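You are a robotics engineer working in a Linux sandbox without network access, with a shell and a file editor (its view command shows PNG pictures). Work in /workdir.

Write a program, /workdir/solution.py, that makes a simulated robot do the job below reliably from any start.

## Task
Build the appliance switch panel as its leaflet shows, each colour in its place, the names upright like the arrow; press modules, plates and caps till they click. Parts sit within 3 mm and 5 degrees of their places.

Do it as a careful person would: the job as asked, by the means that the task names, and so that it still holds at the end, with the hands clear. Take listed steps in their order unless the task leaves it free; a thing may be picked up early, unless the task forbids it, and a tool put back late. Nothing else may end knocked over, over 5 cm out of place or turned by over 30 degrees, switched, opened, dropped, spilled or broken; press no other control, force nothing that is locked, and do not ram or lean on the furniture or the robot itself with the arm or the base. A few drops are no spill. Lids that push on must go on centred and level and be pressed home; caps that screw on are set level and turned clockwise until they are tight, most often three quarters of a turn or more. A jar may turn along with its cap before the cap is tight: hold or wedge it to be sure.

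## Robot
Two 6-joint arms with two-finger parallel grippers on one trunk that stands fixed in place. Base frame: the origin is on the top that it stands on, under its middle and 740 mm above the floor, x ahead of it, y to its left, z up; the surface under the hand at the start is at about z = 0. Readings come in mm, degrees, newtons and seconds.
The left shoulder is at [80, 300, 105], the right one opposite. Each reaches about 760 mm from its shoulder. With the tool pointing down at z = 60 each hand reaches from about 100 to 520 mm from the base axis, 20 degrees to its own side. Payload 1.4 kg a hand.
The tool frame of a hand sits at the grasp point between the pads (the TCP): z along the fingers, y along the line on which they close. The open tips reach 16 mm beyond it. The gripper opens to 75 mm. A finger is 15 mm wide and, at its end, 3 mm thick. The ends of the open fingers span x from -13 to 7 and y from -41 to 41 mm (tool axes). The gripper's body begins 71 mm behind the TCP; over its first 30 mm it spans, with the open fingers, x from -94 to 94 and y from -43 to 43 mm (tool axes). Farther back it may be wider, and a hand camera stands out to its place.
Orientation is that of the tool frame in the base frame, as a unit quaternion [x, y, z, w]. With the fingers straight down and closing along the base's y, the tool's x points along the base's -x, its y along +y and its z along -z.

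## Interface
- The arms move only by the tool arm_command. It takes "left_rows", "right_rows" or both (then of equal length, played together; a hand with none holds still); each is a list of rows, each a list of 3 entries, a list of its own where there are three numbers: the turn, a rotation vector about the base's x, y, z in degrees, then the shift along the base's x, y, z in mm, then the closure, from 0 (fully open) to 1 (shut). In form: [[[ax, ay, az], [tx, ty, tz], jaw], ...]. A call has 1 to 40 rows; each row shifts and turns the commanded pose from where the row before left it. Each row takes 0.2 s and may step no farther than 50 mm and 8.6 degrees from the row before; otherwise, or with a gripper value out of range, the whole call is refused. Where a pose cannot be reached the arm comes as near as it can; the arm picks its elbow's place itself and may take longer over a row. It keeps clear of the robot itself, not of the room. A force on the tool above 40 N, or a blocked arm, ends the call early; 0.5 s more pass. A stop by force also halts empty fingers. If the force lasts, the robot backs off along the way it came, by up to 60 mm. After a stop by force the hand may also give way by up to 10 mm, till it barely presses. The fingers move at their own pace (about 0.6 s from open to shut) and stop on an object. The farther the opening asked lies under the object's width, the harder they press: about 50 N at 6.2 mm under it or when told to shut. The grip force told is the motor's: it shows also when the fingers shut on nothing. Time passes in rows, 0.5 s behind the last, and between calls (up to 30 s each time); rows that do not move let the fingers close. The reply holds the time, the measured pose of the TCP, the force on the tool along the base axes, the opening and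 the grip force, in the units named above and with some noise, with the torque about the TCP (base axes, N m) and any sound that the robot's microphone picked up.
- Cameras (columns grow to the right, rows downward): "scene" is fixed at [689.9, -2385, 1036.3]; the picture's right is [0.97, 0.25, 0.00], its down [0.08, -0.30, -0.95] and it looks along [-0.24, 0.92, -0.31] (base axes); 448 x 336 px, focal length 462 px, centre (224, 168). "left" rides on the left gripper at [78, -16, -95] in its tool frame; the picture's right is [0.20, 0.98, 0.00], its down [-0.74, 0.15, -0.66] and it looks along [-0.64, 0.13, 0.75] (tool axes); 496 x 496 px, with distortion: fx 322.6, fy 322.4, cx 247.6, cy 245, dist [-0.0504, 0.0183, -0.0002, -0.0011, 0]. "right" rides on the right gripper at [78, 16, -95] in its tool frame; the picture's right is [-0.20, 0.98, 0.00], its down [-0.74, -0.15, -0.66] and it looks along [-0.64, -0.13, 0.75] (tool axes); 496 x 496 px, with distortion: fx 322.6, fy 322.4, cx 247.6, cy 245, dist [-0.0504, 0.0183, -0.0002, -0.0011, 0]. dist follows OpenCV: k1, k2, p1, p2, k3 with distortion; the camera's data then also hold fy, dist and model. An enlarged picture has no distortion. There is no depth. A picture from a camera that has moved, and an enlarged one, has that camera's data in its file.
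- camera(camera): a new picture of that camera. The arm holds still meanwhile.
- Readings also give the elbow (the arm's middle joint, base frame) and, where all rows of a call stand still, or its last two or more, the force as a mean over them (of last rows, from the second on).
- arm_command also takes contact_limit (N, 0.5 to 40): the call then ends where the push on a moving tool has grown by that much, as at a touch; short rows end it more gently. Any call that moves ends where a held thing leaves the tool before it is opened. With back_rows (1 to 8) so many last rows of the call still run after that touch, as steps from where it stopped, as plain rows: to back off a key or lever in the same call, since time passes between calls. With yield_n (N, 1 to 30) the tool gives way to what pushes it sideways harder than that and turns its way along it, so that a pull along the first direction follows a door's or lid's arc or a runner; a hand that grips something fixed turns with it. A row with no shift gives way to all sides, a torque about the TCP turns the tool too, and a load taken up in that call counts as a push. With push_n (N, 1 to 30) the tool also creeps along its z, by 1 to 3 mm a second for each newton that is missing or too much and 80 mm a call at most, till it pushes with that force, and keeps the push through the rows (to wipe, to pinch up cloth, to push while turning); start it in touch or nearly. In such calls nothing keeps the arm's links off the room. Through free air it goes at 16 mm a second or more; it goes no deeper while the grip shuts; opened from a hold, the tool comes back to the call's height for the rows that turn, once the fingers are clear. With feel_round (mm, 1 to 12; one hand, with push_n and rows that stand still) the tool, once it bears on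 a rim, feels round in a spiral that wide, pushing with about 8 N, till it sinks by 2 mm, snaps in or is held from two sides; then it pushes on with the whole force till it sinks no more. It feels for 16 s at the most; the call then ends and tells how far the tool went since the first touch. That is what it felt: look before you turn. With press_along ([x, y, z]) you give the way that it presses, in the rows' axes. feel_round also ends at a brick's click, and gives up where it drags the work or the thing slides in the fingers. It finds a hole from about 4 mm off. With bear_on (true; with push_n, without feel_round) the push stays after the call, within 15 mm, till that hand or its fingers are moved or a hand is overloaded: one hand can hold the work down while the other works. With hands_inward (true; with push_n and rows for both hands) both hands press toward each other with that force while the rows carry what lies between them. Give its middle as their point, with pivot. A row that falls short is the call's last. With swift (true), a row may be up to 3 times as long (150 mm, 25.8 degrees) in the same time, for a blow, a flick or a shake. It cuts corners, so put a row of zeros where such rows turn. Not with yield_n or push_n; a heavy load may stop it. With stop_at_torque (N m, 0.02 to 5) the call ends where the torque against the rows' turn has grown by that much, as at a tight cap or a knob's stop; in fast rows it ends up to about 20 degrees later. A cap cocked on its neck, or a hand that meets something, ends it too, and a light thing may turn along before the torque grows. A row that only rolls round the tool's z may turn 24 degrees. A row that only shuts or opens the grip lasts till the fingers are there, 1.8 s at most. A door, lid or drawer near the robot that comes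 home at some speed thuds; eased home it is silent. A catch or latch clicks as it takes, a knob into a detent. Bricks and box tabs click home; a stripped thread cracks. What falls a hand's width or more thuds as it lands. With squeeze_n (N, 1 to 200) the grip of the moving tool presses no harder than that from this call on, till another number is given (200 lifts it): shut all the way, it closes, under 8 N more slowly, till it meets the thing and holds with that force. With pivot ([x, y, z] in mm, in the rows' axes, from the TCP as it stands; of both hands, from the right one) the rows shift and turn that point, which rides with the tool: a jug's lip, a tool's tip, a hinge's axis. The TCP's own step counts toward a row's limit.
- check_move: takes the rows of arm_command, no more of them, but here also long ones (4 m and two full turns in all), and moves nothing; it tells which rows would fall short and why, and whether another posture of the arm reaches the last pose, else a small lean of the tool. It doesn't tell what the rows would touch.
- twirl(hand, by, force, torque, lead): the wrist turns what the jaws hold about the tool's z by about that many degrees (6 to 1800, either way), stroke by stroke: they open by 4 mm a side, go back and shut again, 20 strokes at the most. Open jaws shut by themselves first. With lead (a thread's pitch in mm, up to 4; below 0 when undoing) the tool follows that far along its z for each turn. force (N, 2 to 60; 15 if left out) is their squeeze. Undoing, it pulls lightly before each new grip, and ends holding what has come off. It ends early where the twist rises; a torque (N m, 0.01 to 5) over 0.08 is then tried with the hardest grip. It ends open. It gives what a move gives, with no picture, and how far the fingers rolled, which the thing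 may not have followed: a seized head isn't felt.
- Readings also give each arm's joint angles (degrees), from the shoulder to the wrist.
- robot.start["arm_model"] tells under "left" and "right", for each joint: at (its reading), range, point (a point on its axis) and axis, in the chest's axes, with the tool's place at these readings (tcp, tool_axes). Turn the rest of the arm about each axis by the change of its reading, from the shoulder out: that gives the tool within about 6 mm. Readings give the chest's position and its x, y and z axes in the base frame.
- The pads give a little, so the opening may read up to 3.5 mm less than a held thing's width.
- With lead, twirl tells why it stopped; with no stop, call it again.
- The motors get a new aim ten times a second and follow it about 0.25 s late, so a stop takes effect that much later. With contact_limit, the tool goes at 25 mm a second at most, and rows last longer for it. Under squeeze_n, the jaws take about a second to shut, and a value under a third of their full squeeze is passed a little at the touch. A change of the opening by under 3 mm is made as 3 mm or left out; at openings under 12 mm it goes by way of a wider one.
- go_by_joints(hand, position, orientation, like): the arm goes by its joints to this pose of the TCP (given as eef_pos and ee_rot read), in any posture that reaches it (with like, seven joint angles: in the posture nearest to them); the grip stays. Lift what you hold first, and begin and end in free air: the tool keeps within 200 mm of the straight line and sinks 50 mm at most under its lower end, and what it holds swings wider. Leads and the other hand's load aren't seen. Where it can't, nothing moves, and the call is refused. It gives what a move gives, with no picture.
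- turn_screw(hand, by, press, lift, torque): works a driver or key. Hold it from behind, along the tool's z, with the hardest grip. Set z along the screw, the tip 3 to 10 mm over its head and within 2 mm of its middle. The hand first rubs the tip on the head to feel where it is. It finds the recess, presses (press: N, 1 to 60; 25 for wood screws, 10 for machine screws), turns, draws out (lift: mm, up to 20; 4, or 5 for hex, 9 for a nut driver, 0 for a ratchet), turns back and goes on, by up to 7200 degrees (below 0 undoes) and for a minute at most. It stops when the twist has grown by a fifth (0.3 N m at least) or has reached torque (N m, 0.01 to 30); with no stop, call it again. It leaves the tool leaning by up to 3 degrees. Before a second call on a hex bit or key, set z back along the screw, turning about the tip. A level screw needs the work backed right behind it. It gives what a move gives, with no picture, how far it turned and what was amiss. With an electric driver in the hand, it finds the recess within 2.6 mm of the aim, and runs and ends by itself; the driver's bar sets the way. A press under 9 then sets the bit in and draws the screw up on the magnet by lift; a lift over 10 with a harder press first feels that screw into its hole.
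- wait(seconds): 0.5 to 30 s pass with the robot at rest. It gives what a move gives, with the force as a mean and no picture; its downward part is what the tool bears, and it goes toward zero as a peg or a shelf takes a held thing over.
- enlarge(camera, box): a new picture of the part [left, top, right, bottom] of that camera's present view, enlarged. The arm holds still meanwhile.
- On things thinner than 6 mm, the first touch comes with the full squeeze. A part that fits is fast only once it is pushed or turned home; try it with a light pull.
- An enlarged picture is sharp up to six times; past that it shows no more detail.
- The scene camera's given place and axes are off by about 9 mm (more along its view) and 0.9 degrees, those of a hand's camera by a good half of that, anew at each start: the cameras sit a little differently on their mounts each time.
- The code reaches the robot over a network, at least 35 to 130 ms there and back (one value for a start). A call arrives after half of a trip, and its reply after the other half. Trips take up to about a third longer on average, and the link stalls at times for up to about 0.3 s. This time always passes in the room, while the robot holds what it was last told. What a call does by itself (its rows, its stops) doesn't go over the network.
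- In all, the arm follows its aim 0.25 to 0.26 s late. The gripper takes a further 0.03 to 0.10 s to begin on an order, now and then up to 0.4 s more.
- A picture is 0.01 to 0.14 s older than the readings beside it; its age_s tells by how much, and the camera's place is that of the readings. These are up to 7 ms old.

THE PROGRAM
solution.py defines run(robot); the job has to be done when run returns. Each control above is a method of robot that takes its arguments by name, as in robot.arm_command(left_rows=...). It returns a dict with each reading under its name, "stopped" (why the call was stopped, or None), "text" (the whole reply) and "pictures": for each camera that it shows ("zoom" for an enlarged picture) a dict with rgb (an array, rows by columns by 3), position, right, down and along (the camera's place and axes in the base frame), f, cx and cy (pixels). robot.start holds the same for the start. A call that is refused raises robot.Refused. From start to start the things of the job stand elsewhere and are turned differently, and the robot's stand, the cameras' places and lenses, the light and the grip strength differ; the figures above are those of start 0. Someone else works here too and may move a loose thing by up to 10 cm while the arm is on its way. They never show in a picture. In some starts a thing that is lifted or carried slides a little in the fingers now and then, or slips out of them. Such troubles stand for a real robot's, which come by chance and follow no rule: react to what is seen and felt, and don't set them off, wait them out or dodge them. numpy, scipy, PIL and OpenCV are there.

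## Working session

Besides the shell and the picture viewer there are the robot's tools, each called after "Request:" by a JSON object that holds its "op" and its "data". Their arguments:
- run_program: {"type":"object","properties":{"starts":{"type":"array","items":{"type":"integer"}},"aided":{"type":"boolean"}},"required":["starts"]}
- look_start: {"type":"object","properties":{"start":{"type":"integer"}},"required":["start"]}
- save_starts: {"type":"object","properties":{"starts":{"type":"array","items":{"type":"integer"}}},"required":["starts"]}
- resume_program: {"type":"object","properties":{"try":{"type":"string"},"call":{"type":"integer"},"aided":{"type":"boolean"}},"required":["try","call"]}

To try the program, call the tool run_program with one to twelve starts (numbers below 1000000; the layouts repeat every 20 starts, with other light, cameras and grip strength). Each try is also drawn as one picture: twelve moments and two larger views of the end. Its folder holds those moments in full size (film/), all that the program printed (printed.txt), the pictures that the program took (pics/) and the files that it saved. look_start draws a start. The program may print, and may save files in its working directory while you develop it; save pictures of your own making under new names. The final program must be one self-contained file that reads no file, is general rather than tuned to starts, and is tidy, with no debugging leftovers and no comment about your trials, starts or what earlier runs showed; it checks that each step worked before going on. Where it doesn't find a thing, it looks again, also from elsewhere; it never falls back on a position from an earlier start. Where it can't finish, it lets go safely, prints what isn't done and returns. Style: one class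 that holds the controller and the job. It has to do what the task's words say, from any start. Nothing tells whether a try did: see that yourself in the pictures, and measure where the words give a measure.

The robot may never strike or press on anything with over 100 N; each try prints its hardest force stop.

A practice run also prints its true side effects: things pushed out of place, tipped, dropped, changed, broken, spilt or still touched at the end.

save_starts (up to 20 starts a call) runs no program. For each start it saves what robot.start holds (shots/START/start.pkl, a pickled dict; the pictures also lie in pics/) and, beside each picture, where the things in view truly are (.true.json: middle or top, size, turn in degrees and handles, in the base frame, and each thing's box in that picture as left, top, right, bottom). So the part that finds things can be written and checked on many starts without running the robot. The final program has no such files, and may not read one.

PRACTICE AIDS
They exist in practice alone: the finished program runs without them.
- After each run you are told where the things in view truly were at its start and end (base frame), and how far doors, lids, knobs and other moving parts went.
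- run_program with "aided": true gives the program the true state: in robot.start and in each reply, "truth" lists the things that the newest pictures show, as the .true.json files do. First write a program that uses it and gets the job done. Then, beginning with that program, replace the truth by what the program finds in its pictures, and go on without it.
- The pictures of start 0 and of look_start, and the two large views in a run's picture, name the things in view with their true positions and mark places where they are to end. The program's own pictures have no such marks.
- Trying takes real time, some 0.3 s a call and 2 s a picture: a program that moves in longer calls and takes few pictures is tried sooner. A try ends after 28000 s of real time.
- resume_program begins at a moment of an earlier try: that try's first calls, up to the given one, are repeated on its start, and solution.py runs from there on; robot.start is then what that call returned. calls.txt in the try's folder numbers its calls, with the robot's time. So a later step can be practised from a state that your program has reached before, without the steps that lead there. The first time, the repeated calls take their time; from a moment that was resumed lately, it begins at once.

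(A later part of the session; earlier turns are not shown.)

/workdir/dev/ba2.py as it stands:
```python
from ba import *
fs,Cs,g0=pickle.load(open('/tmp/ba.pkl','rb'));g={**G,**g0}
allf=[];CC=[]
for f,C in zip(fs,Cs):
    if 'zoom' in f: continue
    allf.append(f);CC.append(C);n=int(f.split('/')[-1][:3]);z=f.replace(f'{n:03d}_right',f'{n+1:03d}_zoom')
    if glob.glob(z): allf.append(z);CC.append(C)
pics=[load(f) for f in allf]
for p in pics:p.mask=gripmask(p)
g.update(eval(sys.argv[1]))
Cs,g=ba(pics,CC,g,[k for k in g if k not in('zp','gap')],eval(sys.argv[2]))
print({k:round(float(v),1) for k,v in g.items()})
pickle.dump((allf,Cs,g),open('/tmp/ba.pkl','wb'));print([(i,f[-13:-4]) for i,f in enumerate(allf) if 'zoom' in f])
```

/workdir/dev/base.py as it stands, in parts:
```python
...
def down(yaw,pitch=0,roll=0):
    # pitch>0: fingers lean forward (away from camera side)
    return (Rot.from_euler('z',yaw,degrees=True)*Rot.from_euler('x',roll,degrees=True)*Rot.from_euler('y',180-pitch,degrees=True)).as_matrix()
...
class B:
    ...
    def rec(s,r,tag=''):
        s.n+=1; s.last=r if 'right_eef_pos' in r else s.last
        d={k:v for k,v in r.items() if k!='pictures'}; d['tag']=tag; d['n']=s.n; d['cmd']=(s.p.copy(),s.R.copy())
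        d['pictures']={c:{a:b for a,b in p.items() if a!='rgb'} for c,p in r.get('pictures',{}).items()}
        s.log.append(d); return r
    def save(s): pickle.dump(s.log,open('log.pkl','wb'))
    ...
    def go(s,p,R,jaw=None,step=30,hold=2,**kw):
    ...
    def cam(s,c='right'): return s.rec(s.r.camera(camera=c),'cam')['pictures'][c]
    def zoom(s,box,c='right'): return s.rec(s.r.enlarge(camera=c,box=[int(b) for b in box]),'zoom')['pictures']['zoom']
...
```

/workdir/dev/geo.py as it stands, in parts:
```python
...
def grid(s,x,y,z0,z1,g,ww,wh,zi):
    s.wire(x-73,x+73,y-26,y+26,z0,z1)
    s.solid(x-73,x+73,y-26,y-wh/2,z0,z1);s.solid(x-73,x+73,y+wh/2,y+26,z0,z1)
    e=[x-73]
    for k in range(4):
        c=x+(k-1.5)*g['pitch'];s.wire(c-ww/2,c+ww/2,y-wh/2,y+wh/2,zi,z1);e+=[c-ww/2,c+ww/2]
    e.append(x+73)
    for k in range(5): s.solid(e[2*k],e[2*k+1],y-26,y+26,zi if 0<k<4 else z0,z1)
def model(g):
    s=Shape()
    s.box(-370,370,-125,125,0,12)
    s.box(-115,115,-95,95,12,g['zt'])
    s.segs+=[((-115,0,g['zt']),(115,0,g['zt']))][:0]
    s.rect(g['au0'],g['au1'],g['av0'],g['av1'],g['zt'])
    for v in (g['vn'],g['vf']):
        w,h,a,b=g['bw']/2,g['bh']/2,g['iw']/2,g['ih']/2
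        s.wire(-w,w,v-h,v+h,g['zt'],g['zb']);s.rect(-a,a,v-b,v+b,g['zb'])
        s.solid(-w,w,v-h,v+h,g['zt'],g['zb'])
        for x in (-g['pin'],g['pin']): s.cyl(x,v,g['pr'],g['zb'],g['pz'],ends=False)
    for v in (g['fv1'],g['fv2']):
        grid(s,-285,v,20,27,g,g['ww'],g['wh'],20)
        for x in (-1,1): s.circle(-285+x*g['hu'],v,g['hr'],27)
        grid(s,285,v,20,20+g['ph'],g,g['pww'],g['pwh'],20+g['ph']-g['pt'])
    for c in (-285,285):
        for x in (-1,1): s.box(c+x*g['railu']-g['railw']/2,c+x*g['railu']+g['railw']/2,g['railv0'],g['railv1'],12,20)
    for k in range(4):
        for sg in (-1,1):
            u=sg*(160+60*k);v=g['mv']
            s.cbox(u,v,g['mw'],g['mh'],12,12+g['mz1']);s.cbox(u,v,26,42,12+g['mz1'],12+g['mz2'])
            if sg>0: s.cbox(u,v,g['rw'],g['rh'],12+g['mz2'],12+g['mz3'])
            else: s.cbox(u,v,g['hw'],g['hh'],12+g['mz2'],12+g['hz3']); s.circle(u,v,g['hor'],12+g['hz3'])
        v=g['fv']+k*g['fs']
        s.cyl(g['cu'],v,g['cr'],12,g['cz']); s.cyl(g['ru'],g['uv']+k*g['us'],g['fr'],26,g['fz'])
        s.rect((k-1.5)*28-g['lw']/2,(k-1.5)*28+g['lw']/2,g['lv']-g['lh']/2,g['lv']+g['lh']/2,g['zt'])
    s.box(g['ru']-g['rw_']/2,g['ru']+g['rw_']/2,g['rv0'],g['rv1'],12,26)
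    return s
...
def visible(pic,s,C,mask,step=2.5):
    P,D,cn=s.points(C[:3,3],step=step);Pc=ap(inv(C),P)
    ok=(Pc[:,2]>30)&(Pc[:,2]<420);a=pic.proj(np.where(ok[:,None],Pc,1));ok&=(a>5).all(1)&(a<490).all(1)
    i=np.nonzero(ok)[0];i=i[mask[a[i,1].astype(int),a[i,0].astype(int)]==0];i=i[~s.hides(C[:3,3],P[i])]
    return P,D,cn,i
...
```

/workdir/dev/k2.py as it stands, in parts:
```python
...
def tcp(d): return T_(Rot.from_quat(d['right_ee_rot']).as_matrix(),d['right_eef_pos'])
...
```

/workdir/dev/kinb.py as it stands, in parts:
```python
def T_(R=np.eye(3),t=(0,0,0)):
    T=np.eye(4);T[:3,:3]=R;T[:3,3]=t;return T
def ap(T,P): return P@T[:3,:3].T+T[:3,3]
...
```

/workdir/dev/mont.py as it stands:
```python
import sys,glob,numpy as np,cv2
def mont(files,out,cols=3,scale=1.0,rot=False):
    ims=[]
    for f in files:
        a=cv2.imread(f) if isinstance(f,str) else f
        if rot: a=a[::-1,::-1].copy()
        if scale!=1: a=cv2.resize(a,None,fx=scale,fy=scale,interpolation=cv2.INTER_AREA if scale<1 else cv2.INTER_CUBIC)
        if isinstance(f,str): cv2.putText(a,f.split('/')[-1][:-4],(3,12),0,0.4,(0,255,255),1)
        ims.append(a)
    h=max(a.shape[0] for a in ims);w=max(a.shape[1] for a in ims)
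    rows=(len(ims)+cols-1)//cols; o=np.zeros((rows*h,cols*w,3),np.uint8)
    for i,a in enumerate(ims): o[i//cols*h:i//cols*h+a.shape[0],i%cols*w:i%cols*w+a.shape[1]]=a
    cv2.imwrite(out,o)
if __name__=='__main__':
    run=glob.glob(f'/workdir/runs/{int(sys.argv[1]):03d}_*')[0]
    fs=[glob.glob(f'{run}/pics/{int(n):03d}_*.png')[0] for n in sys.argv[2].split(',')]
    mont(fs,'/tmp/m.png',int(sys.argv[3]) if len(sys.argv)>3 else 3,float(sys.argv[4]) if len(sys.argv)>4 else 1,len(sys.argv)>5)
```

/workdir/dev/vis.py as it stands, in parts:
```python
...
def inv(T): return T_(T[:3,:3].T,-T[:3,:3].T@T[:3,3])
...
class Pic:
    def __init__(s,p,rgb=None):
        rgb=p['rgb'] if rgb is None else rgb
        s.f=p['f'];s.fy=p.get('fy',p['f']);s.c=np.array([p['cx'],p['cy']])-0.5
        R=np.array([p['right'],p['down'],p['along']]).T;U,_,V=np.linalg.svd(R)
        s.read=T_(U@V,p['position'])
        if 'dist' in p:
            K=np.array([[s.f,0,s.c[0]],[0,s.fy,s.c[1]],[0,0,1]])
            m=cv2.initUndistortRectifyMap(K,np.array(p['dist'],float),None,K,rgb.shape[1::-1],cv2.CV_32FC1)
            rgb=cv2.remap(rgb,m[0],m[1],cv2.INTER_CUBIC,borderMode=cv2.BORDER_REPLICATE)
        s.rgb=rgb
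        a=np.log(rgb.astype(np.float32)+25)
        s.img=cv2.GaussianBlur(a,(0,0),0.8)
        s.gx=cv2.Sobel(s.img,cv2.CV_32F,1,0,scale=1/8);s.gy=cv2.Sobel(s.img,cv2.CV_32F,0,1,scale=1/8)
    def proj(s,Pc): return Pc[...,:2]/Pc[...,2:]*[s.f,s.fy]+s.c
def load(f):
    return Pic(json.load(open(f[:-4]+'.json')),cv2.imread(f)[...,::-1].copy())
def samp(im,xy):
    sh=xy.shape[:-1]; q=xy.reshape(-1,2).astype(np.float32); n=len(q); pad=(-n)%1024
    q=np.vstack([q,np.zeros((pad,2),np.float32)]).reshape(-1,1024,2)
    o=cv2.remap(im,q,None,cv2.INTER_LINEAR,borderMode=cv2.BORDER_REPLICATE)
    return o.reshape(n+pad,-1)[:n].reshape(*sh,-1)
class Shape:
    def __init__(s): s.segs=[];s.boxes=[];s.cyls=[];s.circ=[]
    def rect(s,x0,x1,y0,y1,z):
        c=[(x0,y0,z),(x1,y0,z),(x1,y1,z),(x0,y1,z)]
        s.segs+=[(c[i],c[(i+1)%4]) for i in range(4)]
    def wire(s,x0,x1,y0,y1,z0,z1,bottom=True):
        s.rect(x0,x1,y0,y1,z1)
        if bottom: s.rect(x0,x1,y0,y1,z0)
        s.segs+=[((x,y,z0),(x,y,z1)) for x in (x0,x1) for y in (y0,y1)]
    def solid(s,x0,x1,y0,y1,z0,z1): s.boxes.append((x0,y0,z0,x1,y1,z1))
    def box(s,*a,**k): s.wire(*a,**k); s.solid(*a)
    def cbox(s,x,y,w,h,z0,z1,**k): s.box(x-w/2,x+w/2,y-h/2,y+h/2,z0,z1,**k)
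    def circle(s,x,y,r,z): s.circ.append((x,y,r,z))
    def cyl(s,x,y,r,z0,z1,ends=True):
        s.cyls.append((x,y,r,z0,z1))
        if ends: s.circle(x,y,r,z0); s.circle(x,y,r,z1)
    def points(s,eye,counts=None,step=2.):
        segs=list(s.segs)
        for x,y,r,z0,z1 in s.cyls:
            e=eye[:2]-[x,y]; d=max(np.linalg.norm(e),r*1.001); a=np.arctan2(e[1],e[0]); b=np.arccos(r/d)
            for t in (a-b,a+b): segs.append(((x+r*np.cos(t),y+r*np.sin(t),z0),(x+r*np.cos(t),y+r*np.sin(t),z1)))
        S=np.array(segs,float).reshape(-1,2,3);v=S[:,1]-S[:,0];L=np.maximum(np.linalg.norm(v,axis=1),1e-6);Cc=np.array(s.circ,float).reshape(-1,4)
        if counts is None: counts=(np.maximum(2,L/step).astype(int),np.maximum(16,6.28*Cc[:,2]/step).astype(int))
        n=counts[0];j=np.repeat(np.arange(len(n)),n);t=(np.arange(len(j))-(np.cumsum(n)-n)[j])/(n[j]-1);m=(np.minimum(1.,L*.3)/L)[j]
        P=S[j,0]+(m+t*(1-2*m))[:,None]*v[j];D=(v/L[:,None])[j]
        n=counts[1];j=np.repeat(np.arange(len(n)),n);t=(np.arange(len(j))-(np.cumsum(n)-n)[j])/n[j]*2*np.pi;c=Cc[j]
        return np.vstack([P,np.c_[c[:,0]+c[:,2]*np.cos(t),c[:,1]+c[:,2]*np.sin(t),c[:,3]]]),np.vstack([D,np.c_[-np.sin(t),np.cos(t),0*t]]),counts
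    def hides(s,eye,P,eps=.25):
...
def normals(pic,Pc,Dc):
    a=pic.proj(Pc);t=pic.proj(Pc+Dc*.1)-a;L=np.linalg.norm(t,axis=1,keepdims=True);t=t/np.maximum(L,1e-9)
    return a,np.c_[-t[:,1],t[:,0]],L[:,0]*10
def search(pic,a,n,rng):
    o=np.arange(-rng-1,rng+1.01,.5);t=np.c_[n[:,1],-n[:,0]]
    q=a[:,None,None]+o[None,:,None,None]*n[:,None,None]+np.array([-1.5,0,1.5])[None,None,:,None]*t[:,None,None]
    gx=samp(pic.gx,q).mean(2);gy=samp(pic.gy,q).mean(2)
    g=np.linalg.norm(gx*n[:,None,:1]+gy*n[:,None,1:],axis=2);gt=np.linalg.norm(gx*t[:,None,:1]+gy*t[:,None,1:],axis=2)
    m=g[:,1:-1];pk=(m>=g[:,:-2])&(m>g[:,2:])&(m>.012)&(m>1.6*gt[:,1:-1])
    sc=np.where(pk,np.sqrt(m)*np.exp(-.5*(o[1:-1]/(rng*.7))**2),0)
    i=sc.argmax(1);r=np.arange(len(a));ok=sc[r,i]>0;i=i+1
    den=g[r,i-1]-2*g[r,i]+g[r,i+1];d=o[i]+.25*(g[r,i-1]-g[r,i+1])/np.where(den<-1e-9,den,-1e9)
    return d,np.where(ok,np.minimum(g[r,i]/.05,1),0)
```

View /tmp/m.png

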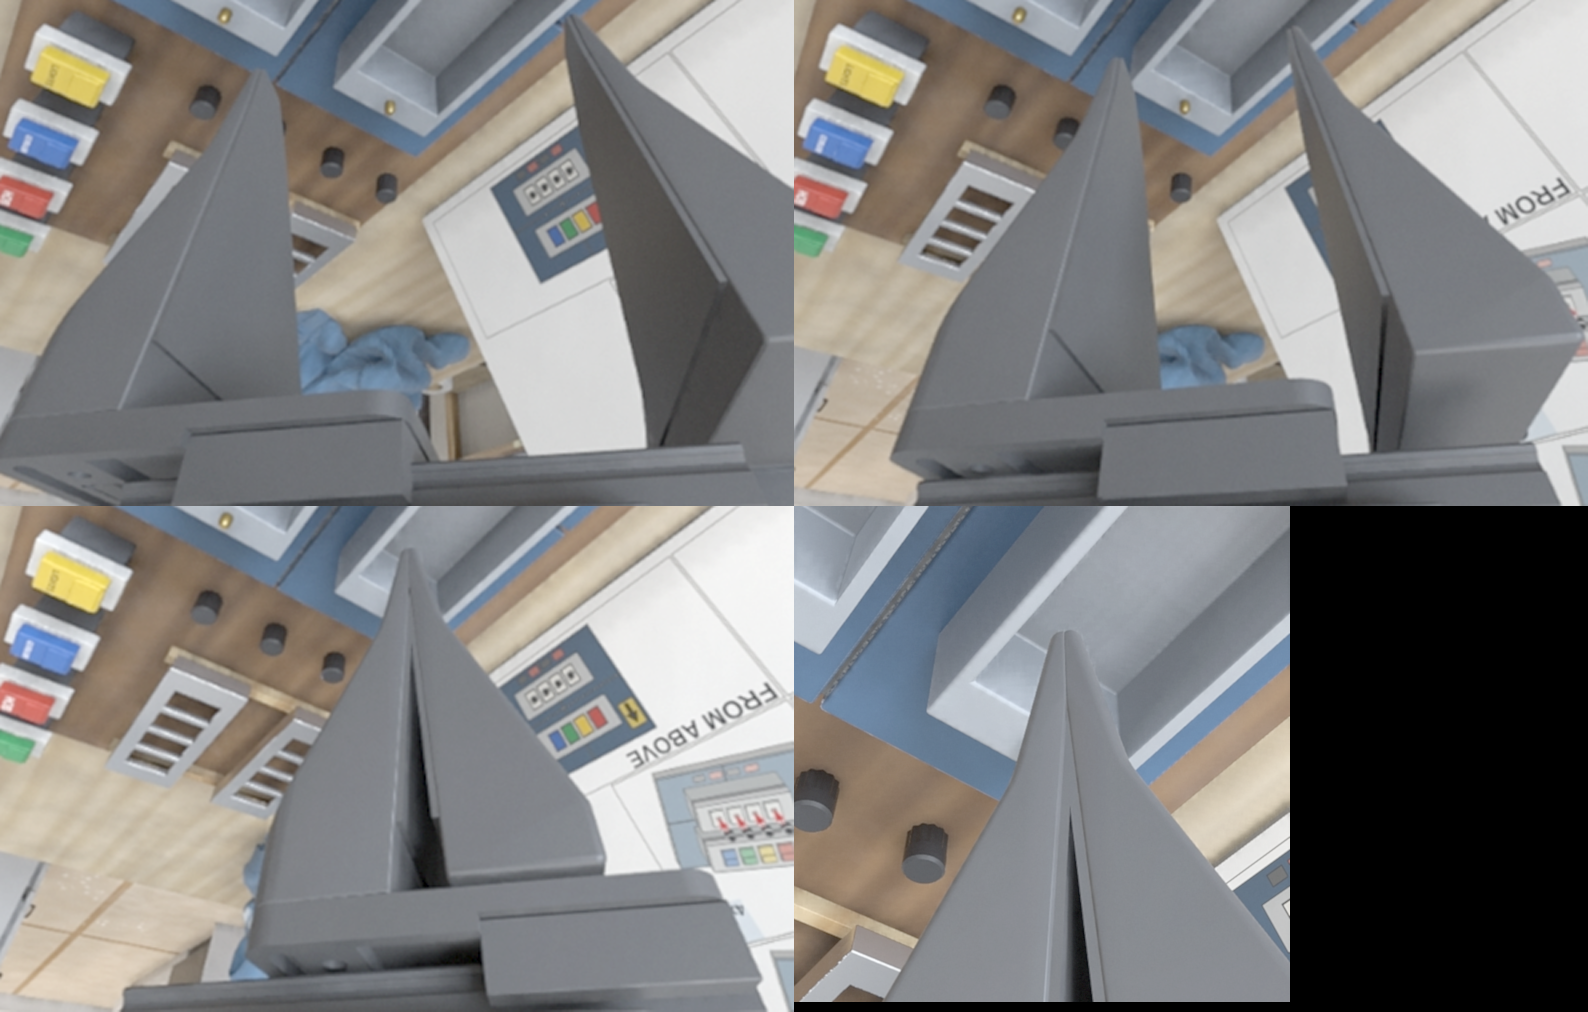

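```bash
cd /workdir; cat > dev/e5.py <<'EOF'
def run(robot):
    b=B(robot)
    b.go(b.p+[0,0,30],b.R)
    b.go([220,-70,140],down(0,0))
    s=robot.start;p=np.array(s['left_eef_pos']);R=Rot.from_quat(s['left_ee_rot']).as_matrix()
    for P,R2 in (([230,200,150],down(-60,20)),([220,30,150],down(-82,48))):
        d=np.array(P)-p;w=Rot.from_matrix(R2@R.T).as_rotvec(degrees=True);n=15
        b.rec(robot.arm_command(left_rows=[[list(w/n),list(d/n),0]]*n+[[[0,0,0],[0,0,0],0]]*2),'l');p=np.array(P);R=R2
    for yaw,jaw in ((0,0),(0,1),(45,1),(90,1),(90,.5),(45,0)):
        b.go([220,-70,140],down(yaw,0),jaw=jaw,hold=5);c=b.cam('left');b.cam()
        d=np.array([220,-70,145])-c['position'];z=d@c['along'];x=np.array([c['cx']+c['f']*(d@c['right'])/z,c['cy']+c['f']*(d@c['down'])/z])
        b.zoom([x[0]-60,x[1]-60,x[0]+60,x[1]+60],'left')
    b.save()
EOF
cat dev/base.py dev/e5.py  > solution.py
```

```text
(no output)
```

Request:
{"op": "run_program", "data": {"starts": [14]}}

```text
start 14: the program ran to its end; ended at 29 s after 28 calls; force stops 0; side effects: none; picture: runs/009_start14/film.png
truly, at the start (base frame, mm): grid frame middle [219.0, -14.0, 24.0], turned -45.0 degrees; grid frame middle [158.0, -75.0, 24.0], turned -45.0 degrees; front plate middle [622.0, -417.0, 26.0], turned -45.0 degrees; front plate middle [561.0, -478.0, 26.0], turned -45.0 degrees; red switch module middle [495.0, -537.0, 31.0], turned -45.0 degrees; fuse holder middle [184.0, -226.0, 31.0], turned -45.0 degrees; yellow switch module middle [410.0, -453.0, 31.0], turned -45.0 degrees; fuse holder middle [141.0, -184.0, 31.0], turned -45.0 degrees; green switch module middle [537.0, -580.0, 31.0], turned -45.0 degrees; fuse holder middle [99.0, -141.0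, 31.0], turned -45.0 degrees; blue switch module middle [453.0, -495.0, 31.0], turned -45.0 degrees; fuse holder middle [57.0, -99.0, 31.0], turned -45.0 degrees; tiled switch panel middle [357.0, -279.0, 42.0], turned -45.0 degrees; switch kit board middle [357.0, -279.0, 13.0], turned -45.0 degrees
truly, at the end (base frame, mm): grid frame middle [219.0, -14.0, 24.0], turned -45.0 degrees; grid frame middle [158.0, -75.0, 24.0], turned -45.0 degrees; red three amp fuse middle [260.0, -144.0, 28.0], turned -45.0 degrees; black five amp fuse middle [234.0, -169.0, 28.0], turned -45.0 degrees; red three amp fuse middle [285.0, -118.0, 28.0], turned -45.0 degrees; black five amp fuse middle [310.0, -93.0, 28.0], turned -45.0 degrees; front plate middle [622.0, -417.0, 26.0], turned -45.0 degrees; front plate middle [561.0, -478.0, 26.0], turned -45.0 degrees; red switch module middle [495.0, -537.0, 31.0], turned -45.0 degrees; fuse holder middle [184.0, -226.0, 31.0], turned -45.0 degrees; yellow switch module middle [410.0, -453.0, 31.0], turned -45.0 degrees; fuse holder middle [141.0, -184.0, 31.0], turned -45.0 degrees; green switch module middle [537.0, -580.0, 31.0], turned -45.0 degrees; fuse holder middle [99.0, -141.0, 31.0], turned -45.0 degrees; fuse cap middle [518.0, -349.0, 20.0], turned -45.0 degrees; blue switch module middle [453.0, -495.0, 31.0], turned -45.0 degrees
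1 go [ 186.7 -629.9  147.2] err [-0.3  0.9  0.3] [-0.35 -0.11 -0.11] F [-2.5, 4.8, -2.7] q [-62.4, 22.5, 0.0, 72.5, 84.9, 90.5, -61.5] None []
2 go [220. -70. 140.] err [-2.3 -3.2 -1.2] [0.34 0.69 0.34] F [-3.5, -3.0, -3.0] q [48.0, 7.2, 0.0, 94.0, 79.1, 89.2, 47.6] None []
5 go [220. -70. 140.] err [-1.7 -2.6 -0.9] [0.46 0.57 0.34] F [-1.9, -2.6, -1.8] q [48.0, 7.2, 0.0, 93.8, 79.1, 89.3, 47.7] None []
9 go [220. -70. 140.] err [-1.2 -1.6 -0.4] [0.34 0.57 0.11] F [-1.3, -3.0, -1.8] q [48.0, 7.3, 0.0, 93.6, 79.1, 89.3, 47.9] None []
13 go [220. -70. 140.] err [-0.6 -1.2  0. ] [ 0.74  0.31 -0.95] F [-2.1, -3.5, -1.9] q [53.3, 10.6, 0.0, 89.5, 79.4, 89.3, 9.1] None []
17 go [220. -70. 140.] err [ 0.2 -1.1 -0.6] [  0.49   0.49 -20.78] F [-1.1, -2.9, -0.9] q [56.6, 10.8, 0.0, 89.5, 79.5, 89.3, -12.6] None []
21 go [220. -70. 140.] err [ 0.1 -0.8 -0.6] [  0.65   0.49 -20.36] F [-1.7, -1.9, -1.0] q [56.7, 10.8, 0.0, 89.4, 79.5, 89.3, -12.9] None []
25 go [220. -70. 140.] err [-11.8   2.5   2.3] [ -0.52   2.77 -15.31] F [-3.9, 2.7, 0.6] q [52.6, 11.2, 0.0, 88.9, 81.7, 87.8, 22.9] None []
```

```bash
cd /workdir; python3 - <<'EOF'
import sys,glob,pickle;sys.path.insert(0,'dev')
from vis import *
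from mont import mont
l=pickle.load(open('runs/009_start14/log.pkl','rb'))
for n in (17,25): print([x for x in l[n-1]['text'].split('\n') if not x.startswith(('left_','right_','chest','clock'))])
fs=sorted(glob.glob('runs/009_start14/pics/*zoom.png'));fl=sorted(glob.glob('runs/009_start14/pics/*left.png'))
o=[np.ascontiguousarray((255*(cv2.imread(f)/255.)**.6).astype(np.uint8)) for f in [fl[1],fs[0],fs[1],fs[2],fs[3],fs[4]]]
mont(o,'/tmp/m.png',3,1,True)
EOF
```

```text
['right hand out of reach, approached as far as the arm can: row 5 (row 5: the arm would meet the other arm; short by 0.0 mm and 6.0 degrees)', "right joints allow a turn about the tool's z of: [140.0, 0.0]"]
["right joints allow a turn about the tool's z of: [90.0, -40.0]", 'the right forearm leant on something, up to 6 N']
```

View /tmp/m.png

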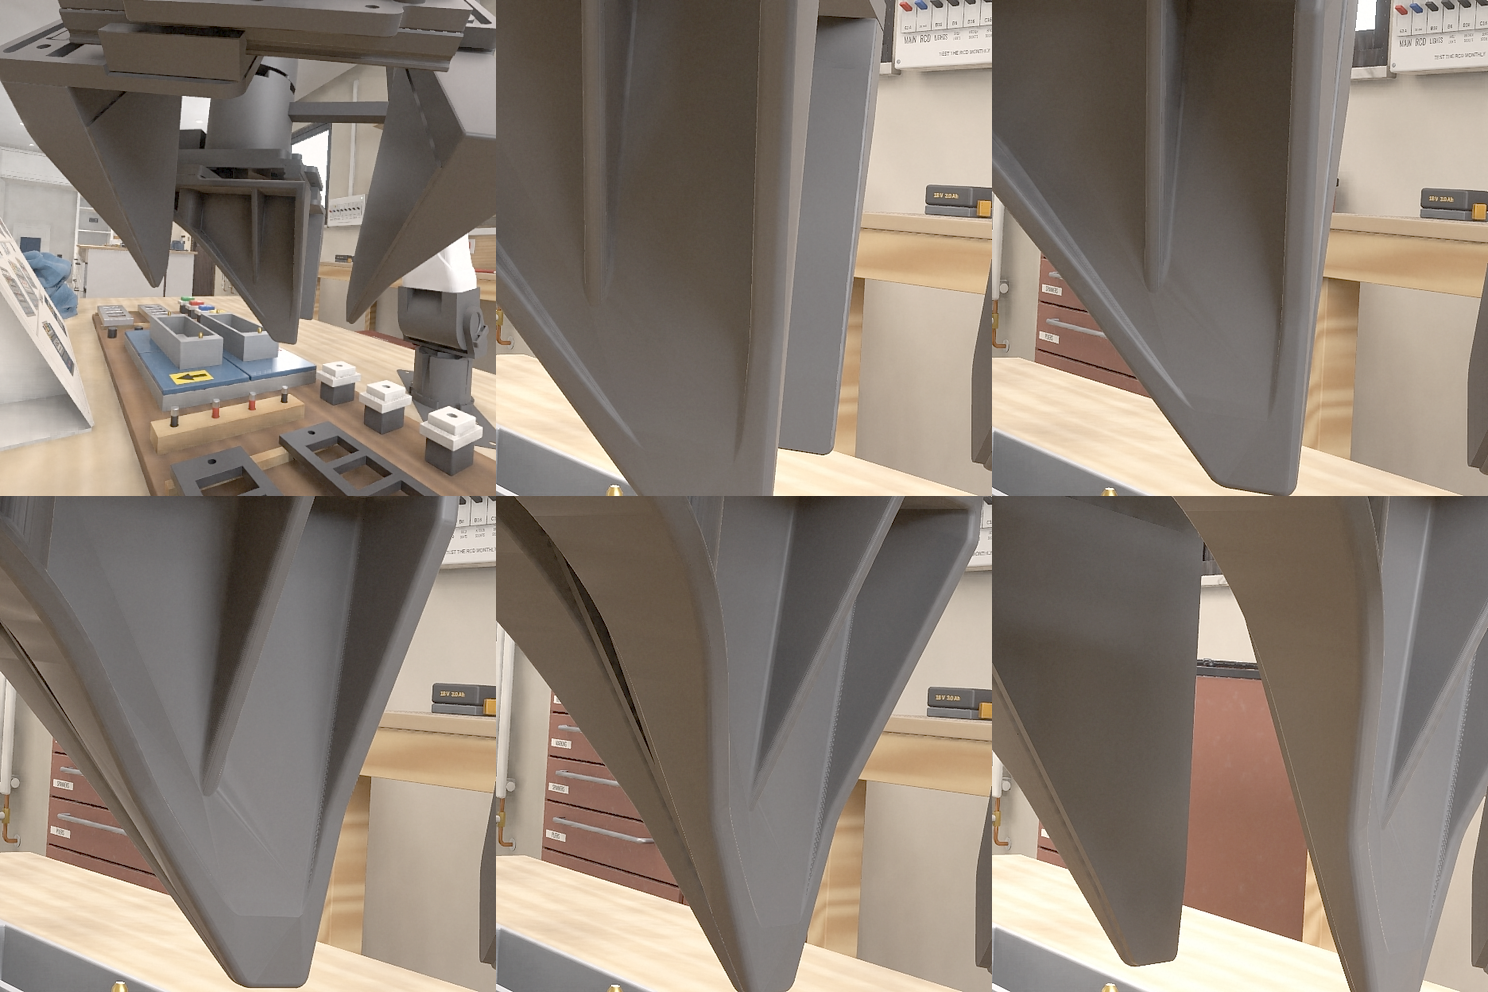

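```bash
cd /workdir
cd dev; cat > fing.py <<'EOF'
from ba import *
from k2 import tcp
R0=np.array([[-0.2028,-0.7388,-0.6427],[0.9792,-0.153,-0.133],[0,-0.6563,0.7545]]);U,_,V=np.linalg.svd(R0);X0=T_(U@V,(78,16,-95))
F=dict(xa=6.,xa2=7.,yi=1.,xb=-4.,xb2=-36.,yb=1.,t0=3.,t1=7.,z1=-3.,t2=30.,xo1=6.5,xo2=7.,zt=16.,t3=0.)
def fmodel(f,w):
    s=Shape()
    for sg in (-1,1):
        P=lambda x,y,z:(x,sg*(w/2+y),z)
        s.segs+=[(P(f['xb'],0,f['zt']-.5),P(f['xb2'],f['yb'],-30)),(P(f['xa']-1,f['t3'],f['zt']),P(f['xb']+1,f['t3'],f['zt'])),
                 (P(f['xa'],f['t0'],f['zt']-1),P(f['xo1'],f['t1'],f['z1'])),(P(f['xo1'],f['t1'],f['z1']),P(f['xo2'],f['t2'],-38)),
                 (P(f['xa'],0,f['zt']-1),P(f['xa2'],f['yi'],-38)),(P(f['xa'],.3,f['zt']),P(f['xa'],f['t0']-.3,f['zt']))]
    return s
def data():
    D=[]
    for i in range(20):
        st=pickle.load(open(f'../shots/{i}/start.pkl','rb'));D.append((i,Pic(st['pictures']['right']),st['right_gripper_width']))
    for n,w in ((75,75),(77,52.8),(79,40.8),(82,23.2)): D.append((5,load(f'../runs/005_start5/pics/{n:03d}_right.png'),w))
    return D
if __name__=='__main__':
    p=load(sorted(glob.glob('../runs/009_start14/pics/*zoom.png'))[1]);l=pickle.load(open('../runs/009_start14/log.pkl','rb'));T=tcp(l[8])
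    for x,y in ((305,495),(290,492),(222,484),(210,473),(0,140),(352,0),(320,300)):
        d=p.read[:3,:3]@np.r_[(np.array([495-x,495-y])-p.c)/p.f,1];C=inv(T);o=ap(C,p.read[:3,3]);d=C[:3,:3]@d;print(o-d*o[1]/d[1])
    from mont import mont
    o=[]
    for i,p,w in data()[::4]:
        im=(255*(p.rgb[...,::-1]/255.)**.6).astype(np.uint8).copy();P,_,_=fmodel(F,w).points(X0[:3,3],step=1.5)
        for x,y in p.proj(ap(inv(X0),P)).astype(int):
            if 0<=x<496 and 0<=y<496: im[y,x]=(0,0,255)
        o.append(im[160:440])
    mont(o,'/tmp/m.png',3,1)
EOF
python3 fing.py
```

```text
[14.3  0.  34.3]
[11.79  0.   34.29]
[ 0.34  0.   35.18]
[-1.92  0.   33.73]
[-47.03   0.   -17.85]
[ 11.21   0.   -48.44]
[12.51  0.    1.72]
```

View /tmp/m.png

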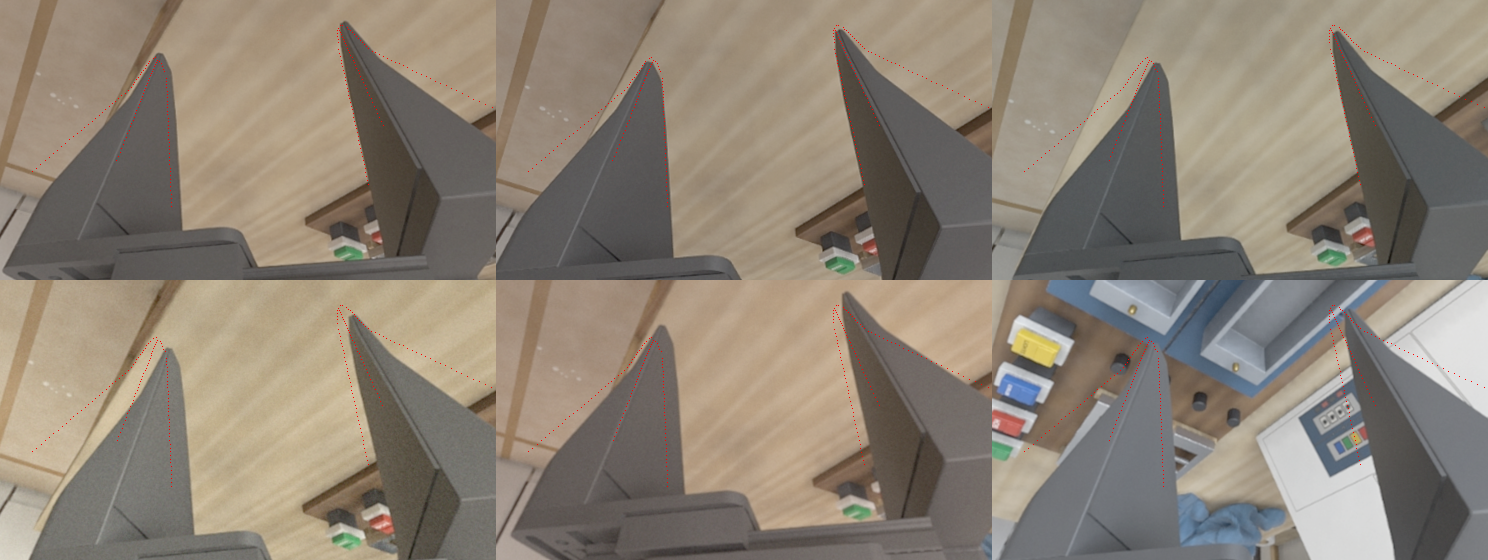

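```bash
cd /workdir/dev; cat > fing2.py <<'EOF'
from fing import *
from mont import mont
D=data();f=dict(F,t2=19.,t1=6.,xb2=-42.,xa2=6.,xo1=6.,xo2=6.,xb=-4.)
Xs={}
def pts(f,w,cn=None): return fmodel(f,w).points(X0[:3,3],cn,step=1.)
for i,p,w in D[:20]:
    P,Dd,_=pts(f,w);best=[]
    for dz in (-12,-6,0,6,12):
        W=ex(np.r_[0,0,dz,0,0,0])@inv(X0);a,n,L=normals(p,ap(W,P),Dd@W[:3,:3].T)
        sh=np.array([(x,y) for x in range(-36,37,2) for y in range(-36,37,2)],float)
        q=a[None]+sh[:,None];g=np.linalg.norm(samp(p.gx,q)*n[:,:1]+samp(p.gy,q)*n[:,1:],axis=2);sc=np.minimum(g,.15).mean(1);j=sc.argmax()
        best.append((sc[j],inv(ex(np.r_[sh[j]/p.f*120,0,0,0,0])@W)))
    Xs[i]=max(best,key=lambda b:b[0])[1]
free=[k for k in f if k not in('zt','xa')];nf=len(free);N=nf+120
for rng in (8,8,6,6,4,4,3,3,3):
    rows=[]
    for i,p,w in D:
        P,Dd,cn=pts(f,w);W=inv(Xs[i]);Pc=ap(W,P);a,n,L=normals(p,Pc,Dd@W[:3,:3].T);d,ww=search(p,a,n,rng);J,gr=jac(p,Pc,n);gr=gr@W[:3,:3]
        ww=ww*((a>3)&(a<492)).all(1)
        Jg=np.array([((pts({**f,k:f[k]+.1},w,cn)[0]-P)*gr).sum(1)*10 for k in free]).T;rows.append((np.c_[Jg,J],d,ww,np.r_[:nf,nf+6*i:nf+6*i+6]))
    x=np.zeros(N);x0=np.r_[np.zeros(nf),np.concatenate([lg(inv(PV)@inv(Xs[i])@X0@PV) for i in range(20)])]
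    pr=np.r_[[.1]*nf,[1/25,1/25,1/50,1e4,1e4,1e4]*20]*3
    for k in range(5):
        H=np.diag(pr);b=-pr*x0;sc=[]
        for J,d,w,ix in rows:
            r=d-J@x[ix];ww=w/(1+(r/(rng*.3))**2)**2;H[np.ix_(ix,ix)]+=J.T@(J*ww[:,None]);b[ix]+=J.T@(ww*d);sc.append(np.mean(w*np.exp(-.5*(r/.7)**2)))
        x=np.linalg.solve(H,b)
    for k,dx in zip(free,x):f[k]+=dx
    for i in range(20):Xs[i]=inv(PV@ex(x[nf+6*i:nf+6*i+6])@inv(PV)@inv(Xs[i]))
print(np.array(sc));print({k:round(float(v),2) for k,v in f.items()})
E=np.array([lg(inv(X0)@Xs[i])*[1,1,1,57,57,57] for i in range(20)]);print(E[[0,5,14]],E.mean(0),E.std(0),np.abs(E).max(0))
pickle.dump((f,Xs),open('/tmp/fing.pkl','wb'))
o=[]
for i,p,w in [D[0],D[14],D[23]]:
    im=cv2.resize((255*(p.rgb[...,::-1]/255.)**.6).astype(np.uint8),None,fx=3,fy=3,interpolation=cv2.INTER_CUBIC);P=pts(f,w)[0]
    for x,y in ((p.proj(ap(inv(Xs[i]),P))+.5)*3).astype(int): cv2.circle(im,(x,y),1,(0,0,255),-1)
    o.append(im[500:1000,300:1300])
mont(o,'/tmp/m.png',1,.8)
EOF
python3 fing2.py
```

```text
[0.86 0.84 0.83 0.78 0.87 0.83 0.86 0.86 0.85 0.83 0.82 0.85 0.86 0.86 0.81 0.8  0.82 0.85 0.88 0.86 0.8  0.72 0.66 0.43]
{'xa': 6.0, 'xa2': 7.63, 'yi': 2.24, 'xb': -5.97, 'xb2': -47.14, 'yb': 2.37, 't0': 3.08, 't1': 8.18, 'z1': -11.34, 't2': 19.42, 'xo1': 5.52, 'xo2': 5.49, 'zt': 16.0, 't3': 0.51}
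[[-0.44  2.81 -3.3  -0.03 -0.23 -0.23]
 [-2.71 -0.96  3.95  0.36 -0.58  0.17]
 [ 4.72 -4.13 -6.31 -0.29  0.03 -0.1 ]] [ 0.33  0.72 -0.1  -0.06 -0.31 -0.  ] [2.43 3.3  5.59 0.21 0.25 0.25] [ 4.72  6.42 13.37  0.36  0.91  0.6 ]
```

View /tmp/m.png

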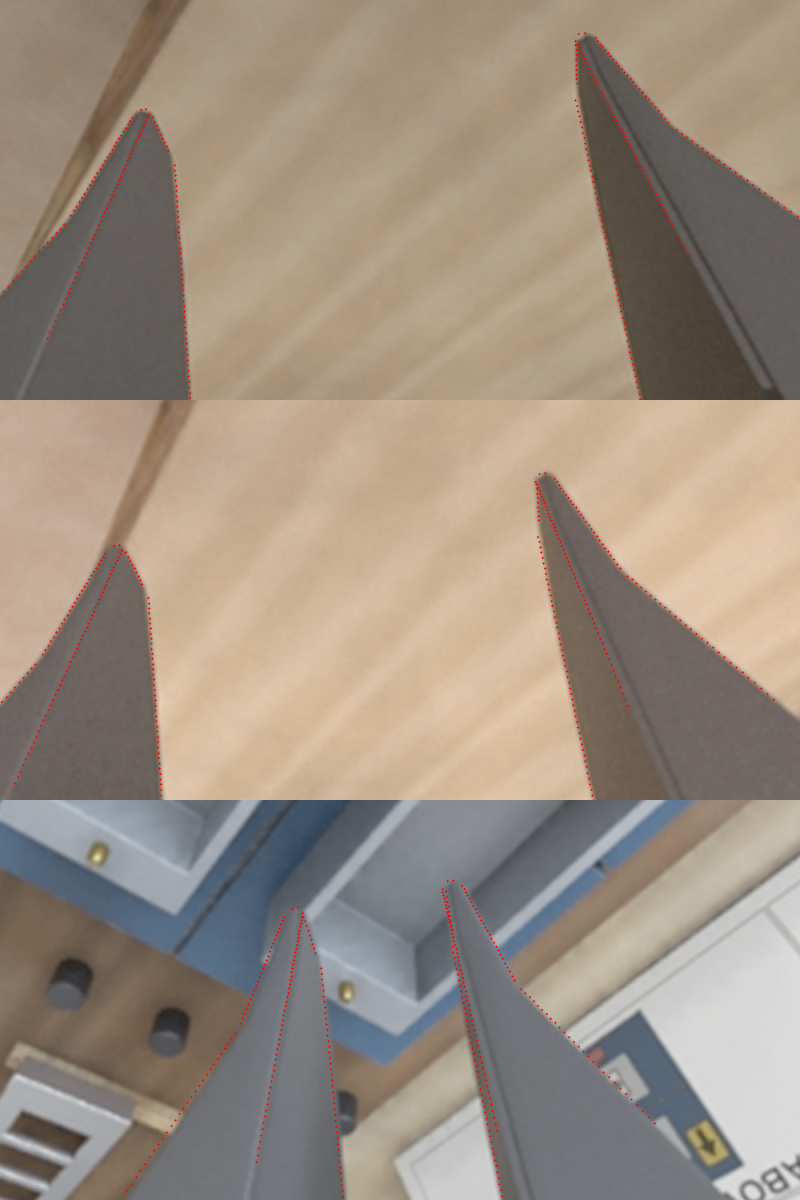

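```bash
cd /workdir
cd dev; python3 - <<'EOF'
s=open('vis.py').read()
old=s[s.index("class Shape:"):s.index("    def solid(")]
new='''class Shape:
    def __init__(s): s.segs=[];s.boxes=[];s.cyls=[];s.circ=[];s.nn={};s.r=0
    def add(s,a,b,n1,n2): s.nn[len(s.segs)]=(*n1,*n2,s.r);s.segs.append((a,b))
    def rect(s,x0,x1,y0,y1,z,up=1,out=1):
        c=[(x0,y0,z),(x1,y0,z),(x1,y1,z),(x0,y1,z)];n=np.array([(0,-1,0),(1,0,0),(0,1,0),(-1,0,0)])*out
        for i in range(4): s.add(c[i],c[(i+1)%4],n[i],(0,0,up))
    def wire(s,x0,x1,y0,y1,z0,z1,bottom=True,out=1):
        s.rect(x0,x1,y0,y1,z1,1,out)
        if bottom: s.rect(x0,x1,y0,y1,z0,-1,out)
        for x,a in ((x0,-1),(x1,1)):
            for y,b in ((y0,-1),(y1,1)):
                if out>0:s.add((x,y,z0),(x,y,z1),(a,0,0),(0,b,0))
                else: s.segs.append(((x,y,z0),(x,y,z1)))
'''
s=s.replace(old,new)
s=s.replace("        n=counts[1];j=","""        NN=np.array([s.nn.get(k,(1,0,0,0,1,0,0)) for k in range(len(S))],float)[j];V=eye-P;n1=NN[:,:3];n2=NN[:,3:6];b=n1+n2
        m=np.cross(D,V);m/=np.linalg.norm(m,axis=1,keepdims=True);m*=np.sign((m*b).sum(1))[:,None]
        both=((V*n1).sum(1)>0)&((V*n2).sum(1)>0);s.sharp=P;P=P+NN[:,6:]*(np.where(both[:,None],b*.7071,m)-b)
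        n=counts[1];j=""")
open('vis.py','w').write(s)
s=open('geo.py').read()
s=s.replace("G=dict(","G=dict(rb=.8,rf=.5,rp=.5,rm=.8,rk=.8,rr=1.,rt=.8,fw=26.,fh=42.,ow=146.,oh=52.,")
s=s.replace("s.wire(c-ww/2,c+ww/2,y-wh/2,y+wh/2,zi,z1)","s.wire(c-ww/2,c+ww/2,y-wh/2,y+wh/2,zi,z1,bottom=zi==z0,out=-1)")
s=s.replace("    s.box(-115,115","    s.r=g['rt'];s.box(-115,115").replace("    s.rect(g['au0']","    s.r=0;s.rect(g['au0']").replace("        s.wire(-w,w","        s.r=g['rb'];s.wire(-w,w").replace("s.rect(-a,a,v-b,v+b,g['zb'])","s.rect(-a,a,v-b,v+b,g['zb'],1,-1)")
s=s.replace("        grid(s,-285","        s.r=g['rf'];grid(s,-285").replace("        grid(s,285","        s.r=g['rp'];grid(s,285").replace("    for c in (-285,285)","    s.r=0\n    for c in (-285,285)")
s=s.replace("s.cbox(u,v,g['mw']","s.r=g['rm'];s.cbox(u,v,g['mw']").replace("s.cbox(u,v,26,42","s.r=g['rk'];s.cbox(u,v,26,42").replace("if sg>0: s.cbox","if sg>0: s.r=g['rr'];s.cbox").replace("        v=g['fv']+","        s.r=0;v=g['fv']+")
s=s.replace("i=i[~s.hides(C[:3,3],P[i])]","Q=P.copy();Q[:len(s.sharp)]=s.sharp;i=i[~s.hides(C[:3,3],Q[i])]")
open('geo.py','w').write(s)
EOF
sed -i "s/if k not in('zp','gap')/if k not in('zp','gap','fw','fh','ow','oh','pt')/" ba2.py; time python3 ba2.py "dict(pt=3.,ph=12.3)" "[4,3,2,2]" | grep -v zoom | tail -1
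```

```text
{'rb': 0.5, 'rf': 0.5, 'rp': 0.1, 'rm': 1.9, 'rk': 0.0, 'rr': 1.3, 'rt': 0.7, 'fw': 26.0, 'fh': 42.0, 'ow': 146.0, 'oh': 52.0, 'uv': -8.9, 'us': 36.1, 'zp': 30.0, 'zt': 34.2, 'zb': 65.6, 'bw': 146.1, 'bh': 52.3, 'vn': -39.9, 'vf': 40.2, 'iw': 115.7, 'ih': 44.0, 'pin': 64.9, 'pr': 2.4, 'pz': 68.0, 'fv1': 4.0, 'fv2': 89.9, 'pitch': 28.0, 'ww': 21.7, 'wh': 32.7, 'hr': 2.4, 'hu': 65.0, 'mw': 21.2, 'mh': 32.2, 'mz1': 22.5, 'mz2': 30.3, 'mz3': 38.6, 'rw': 20.7, 'rh': 29.7, 'hz3': 38.0, 'hw': 20.6, 'hh': 29.7, 'hor': 3.4, 'pww': 21.7, 'pwh': 31.3, 'pt': 3.0, 'ph': 11.7, 'ru': -164.8, 'rw_': 24.3, 'rv0': -25.1, 'rv1': 115.4, 'fr': 3.1, 'fz': 39.6, 'fv': -21.9, 'fs': 43.1, 'cu': 163.4, 'cr': 7.3, 'cz': 26.3, 'railu': 65.0, 'railw': 8.0, 'railv0': -26.0, 'railv1': 117.6, 'au0': -108.2, 'au1': -82.0, 'av0': 40.1, 'av1': 80.9, 'lv': -80.2, 'lw': 20.1, 'lh': 11.5, 'mv': -85.1, 'gap': 1.0}
real	1m19.872s
user	1m19.711s
sys	0m1.368s
```

```bash
cd /workdir/dev; python3 - <<'EOF'
s=open('vis.py').read()
s=s.replace("a=np.log(rgb.astype(np.float32)+25)","a=rgb.astype(np.float32)")
s=s.replace("    m=g[:,1:-1];pk=","    lum=(samp(s_img(pic),q[:,:,1]).mean(2)+25).mean(1,keepdims=True);g=g/lum;gt=gt/lum\n    m=g[:,1:-1];pk=")
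s=s.replace("def search(","def s_img(p): return p.img\ndef search(")
open('vis.py','w').write(s)
EOF
time python3 ba2.py "dict(pt=3.,ph=12.3)" "[4,3,2,2]" | grep -v zoom | tail -1
```

```text
{'rb': 0.5, 'rf': 0.4, 'rp': 0.1, 'rm': 1.7, 'rk': 0.2, 'rr': 1.5, 'rt': 0.9, 'fw': 26.0, 'fh': 42.0, 'ow': 146.0, 'oh': 52.0, 'uv': -9.0, 'us': 36.1, 'zp': 30.0, 'zt': 34.2, 'zb': 65.7, 'bw': 146.0, 'bh': 52.1, 'vn': -40.0, 'vf': 40.2, 'iw': 115.9, 'ih': 44.1, 'pin': 65.0, 'pr': 2.4, 'pz': 68.0, 'fv1': 4.0, 'fv2': 90.0, 'pitch': 28.0, 'ww': 21.8, 'wh': 32.9, 'hr': 2.6, 'hu': 65.0, 'mw': 21.1, 'mh': 32.1, 'mz1': 22.5, 'mz2': 30.1, 'mz3': 38.6, 'rw': 20.9, 'rh': 29.9, 'hz3': 38.0, 'hw': 20.6, 'hh': 29.8, 'hor': 3.6, 'pww': 21.9, 'pwh': 31.5, 'pt': 3.0, 'ph': 11.8, 'ru': -164.9, 'rw_': 24.2, 'rv0': -25.1, 'rv1': 115.3, 'fr': 3.1, 'fz': 39.7, 'fv': -21.9, 'fs': 43.1, 'cu': 163.4, 'cr': 7.3, 'cz': 26.5, 'railu': 65.0, 'railw': 7.8, 'railv0': -26.0, 'railv1': 117.7, 'au0': -108.1, 'au1': -82.0, 'av0': 40.2, 'av1': 80.7, 'lv': -80.2, 'lw': 20.1, 'lh': 11.4, 'mv': -85.1, 'gap': 1.0}
real	1m19.942s
user	1m20.314s
sys	0m1.033s
```

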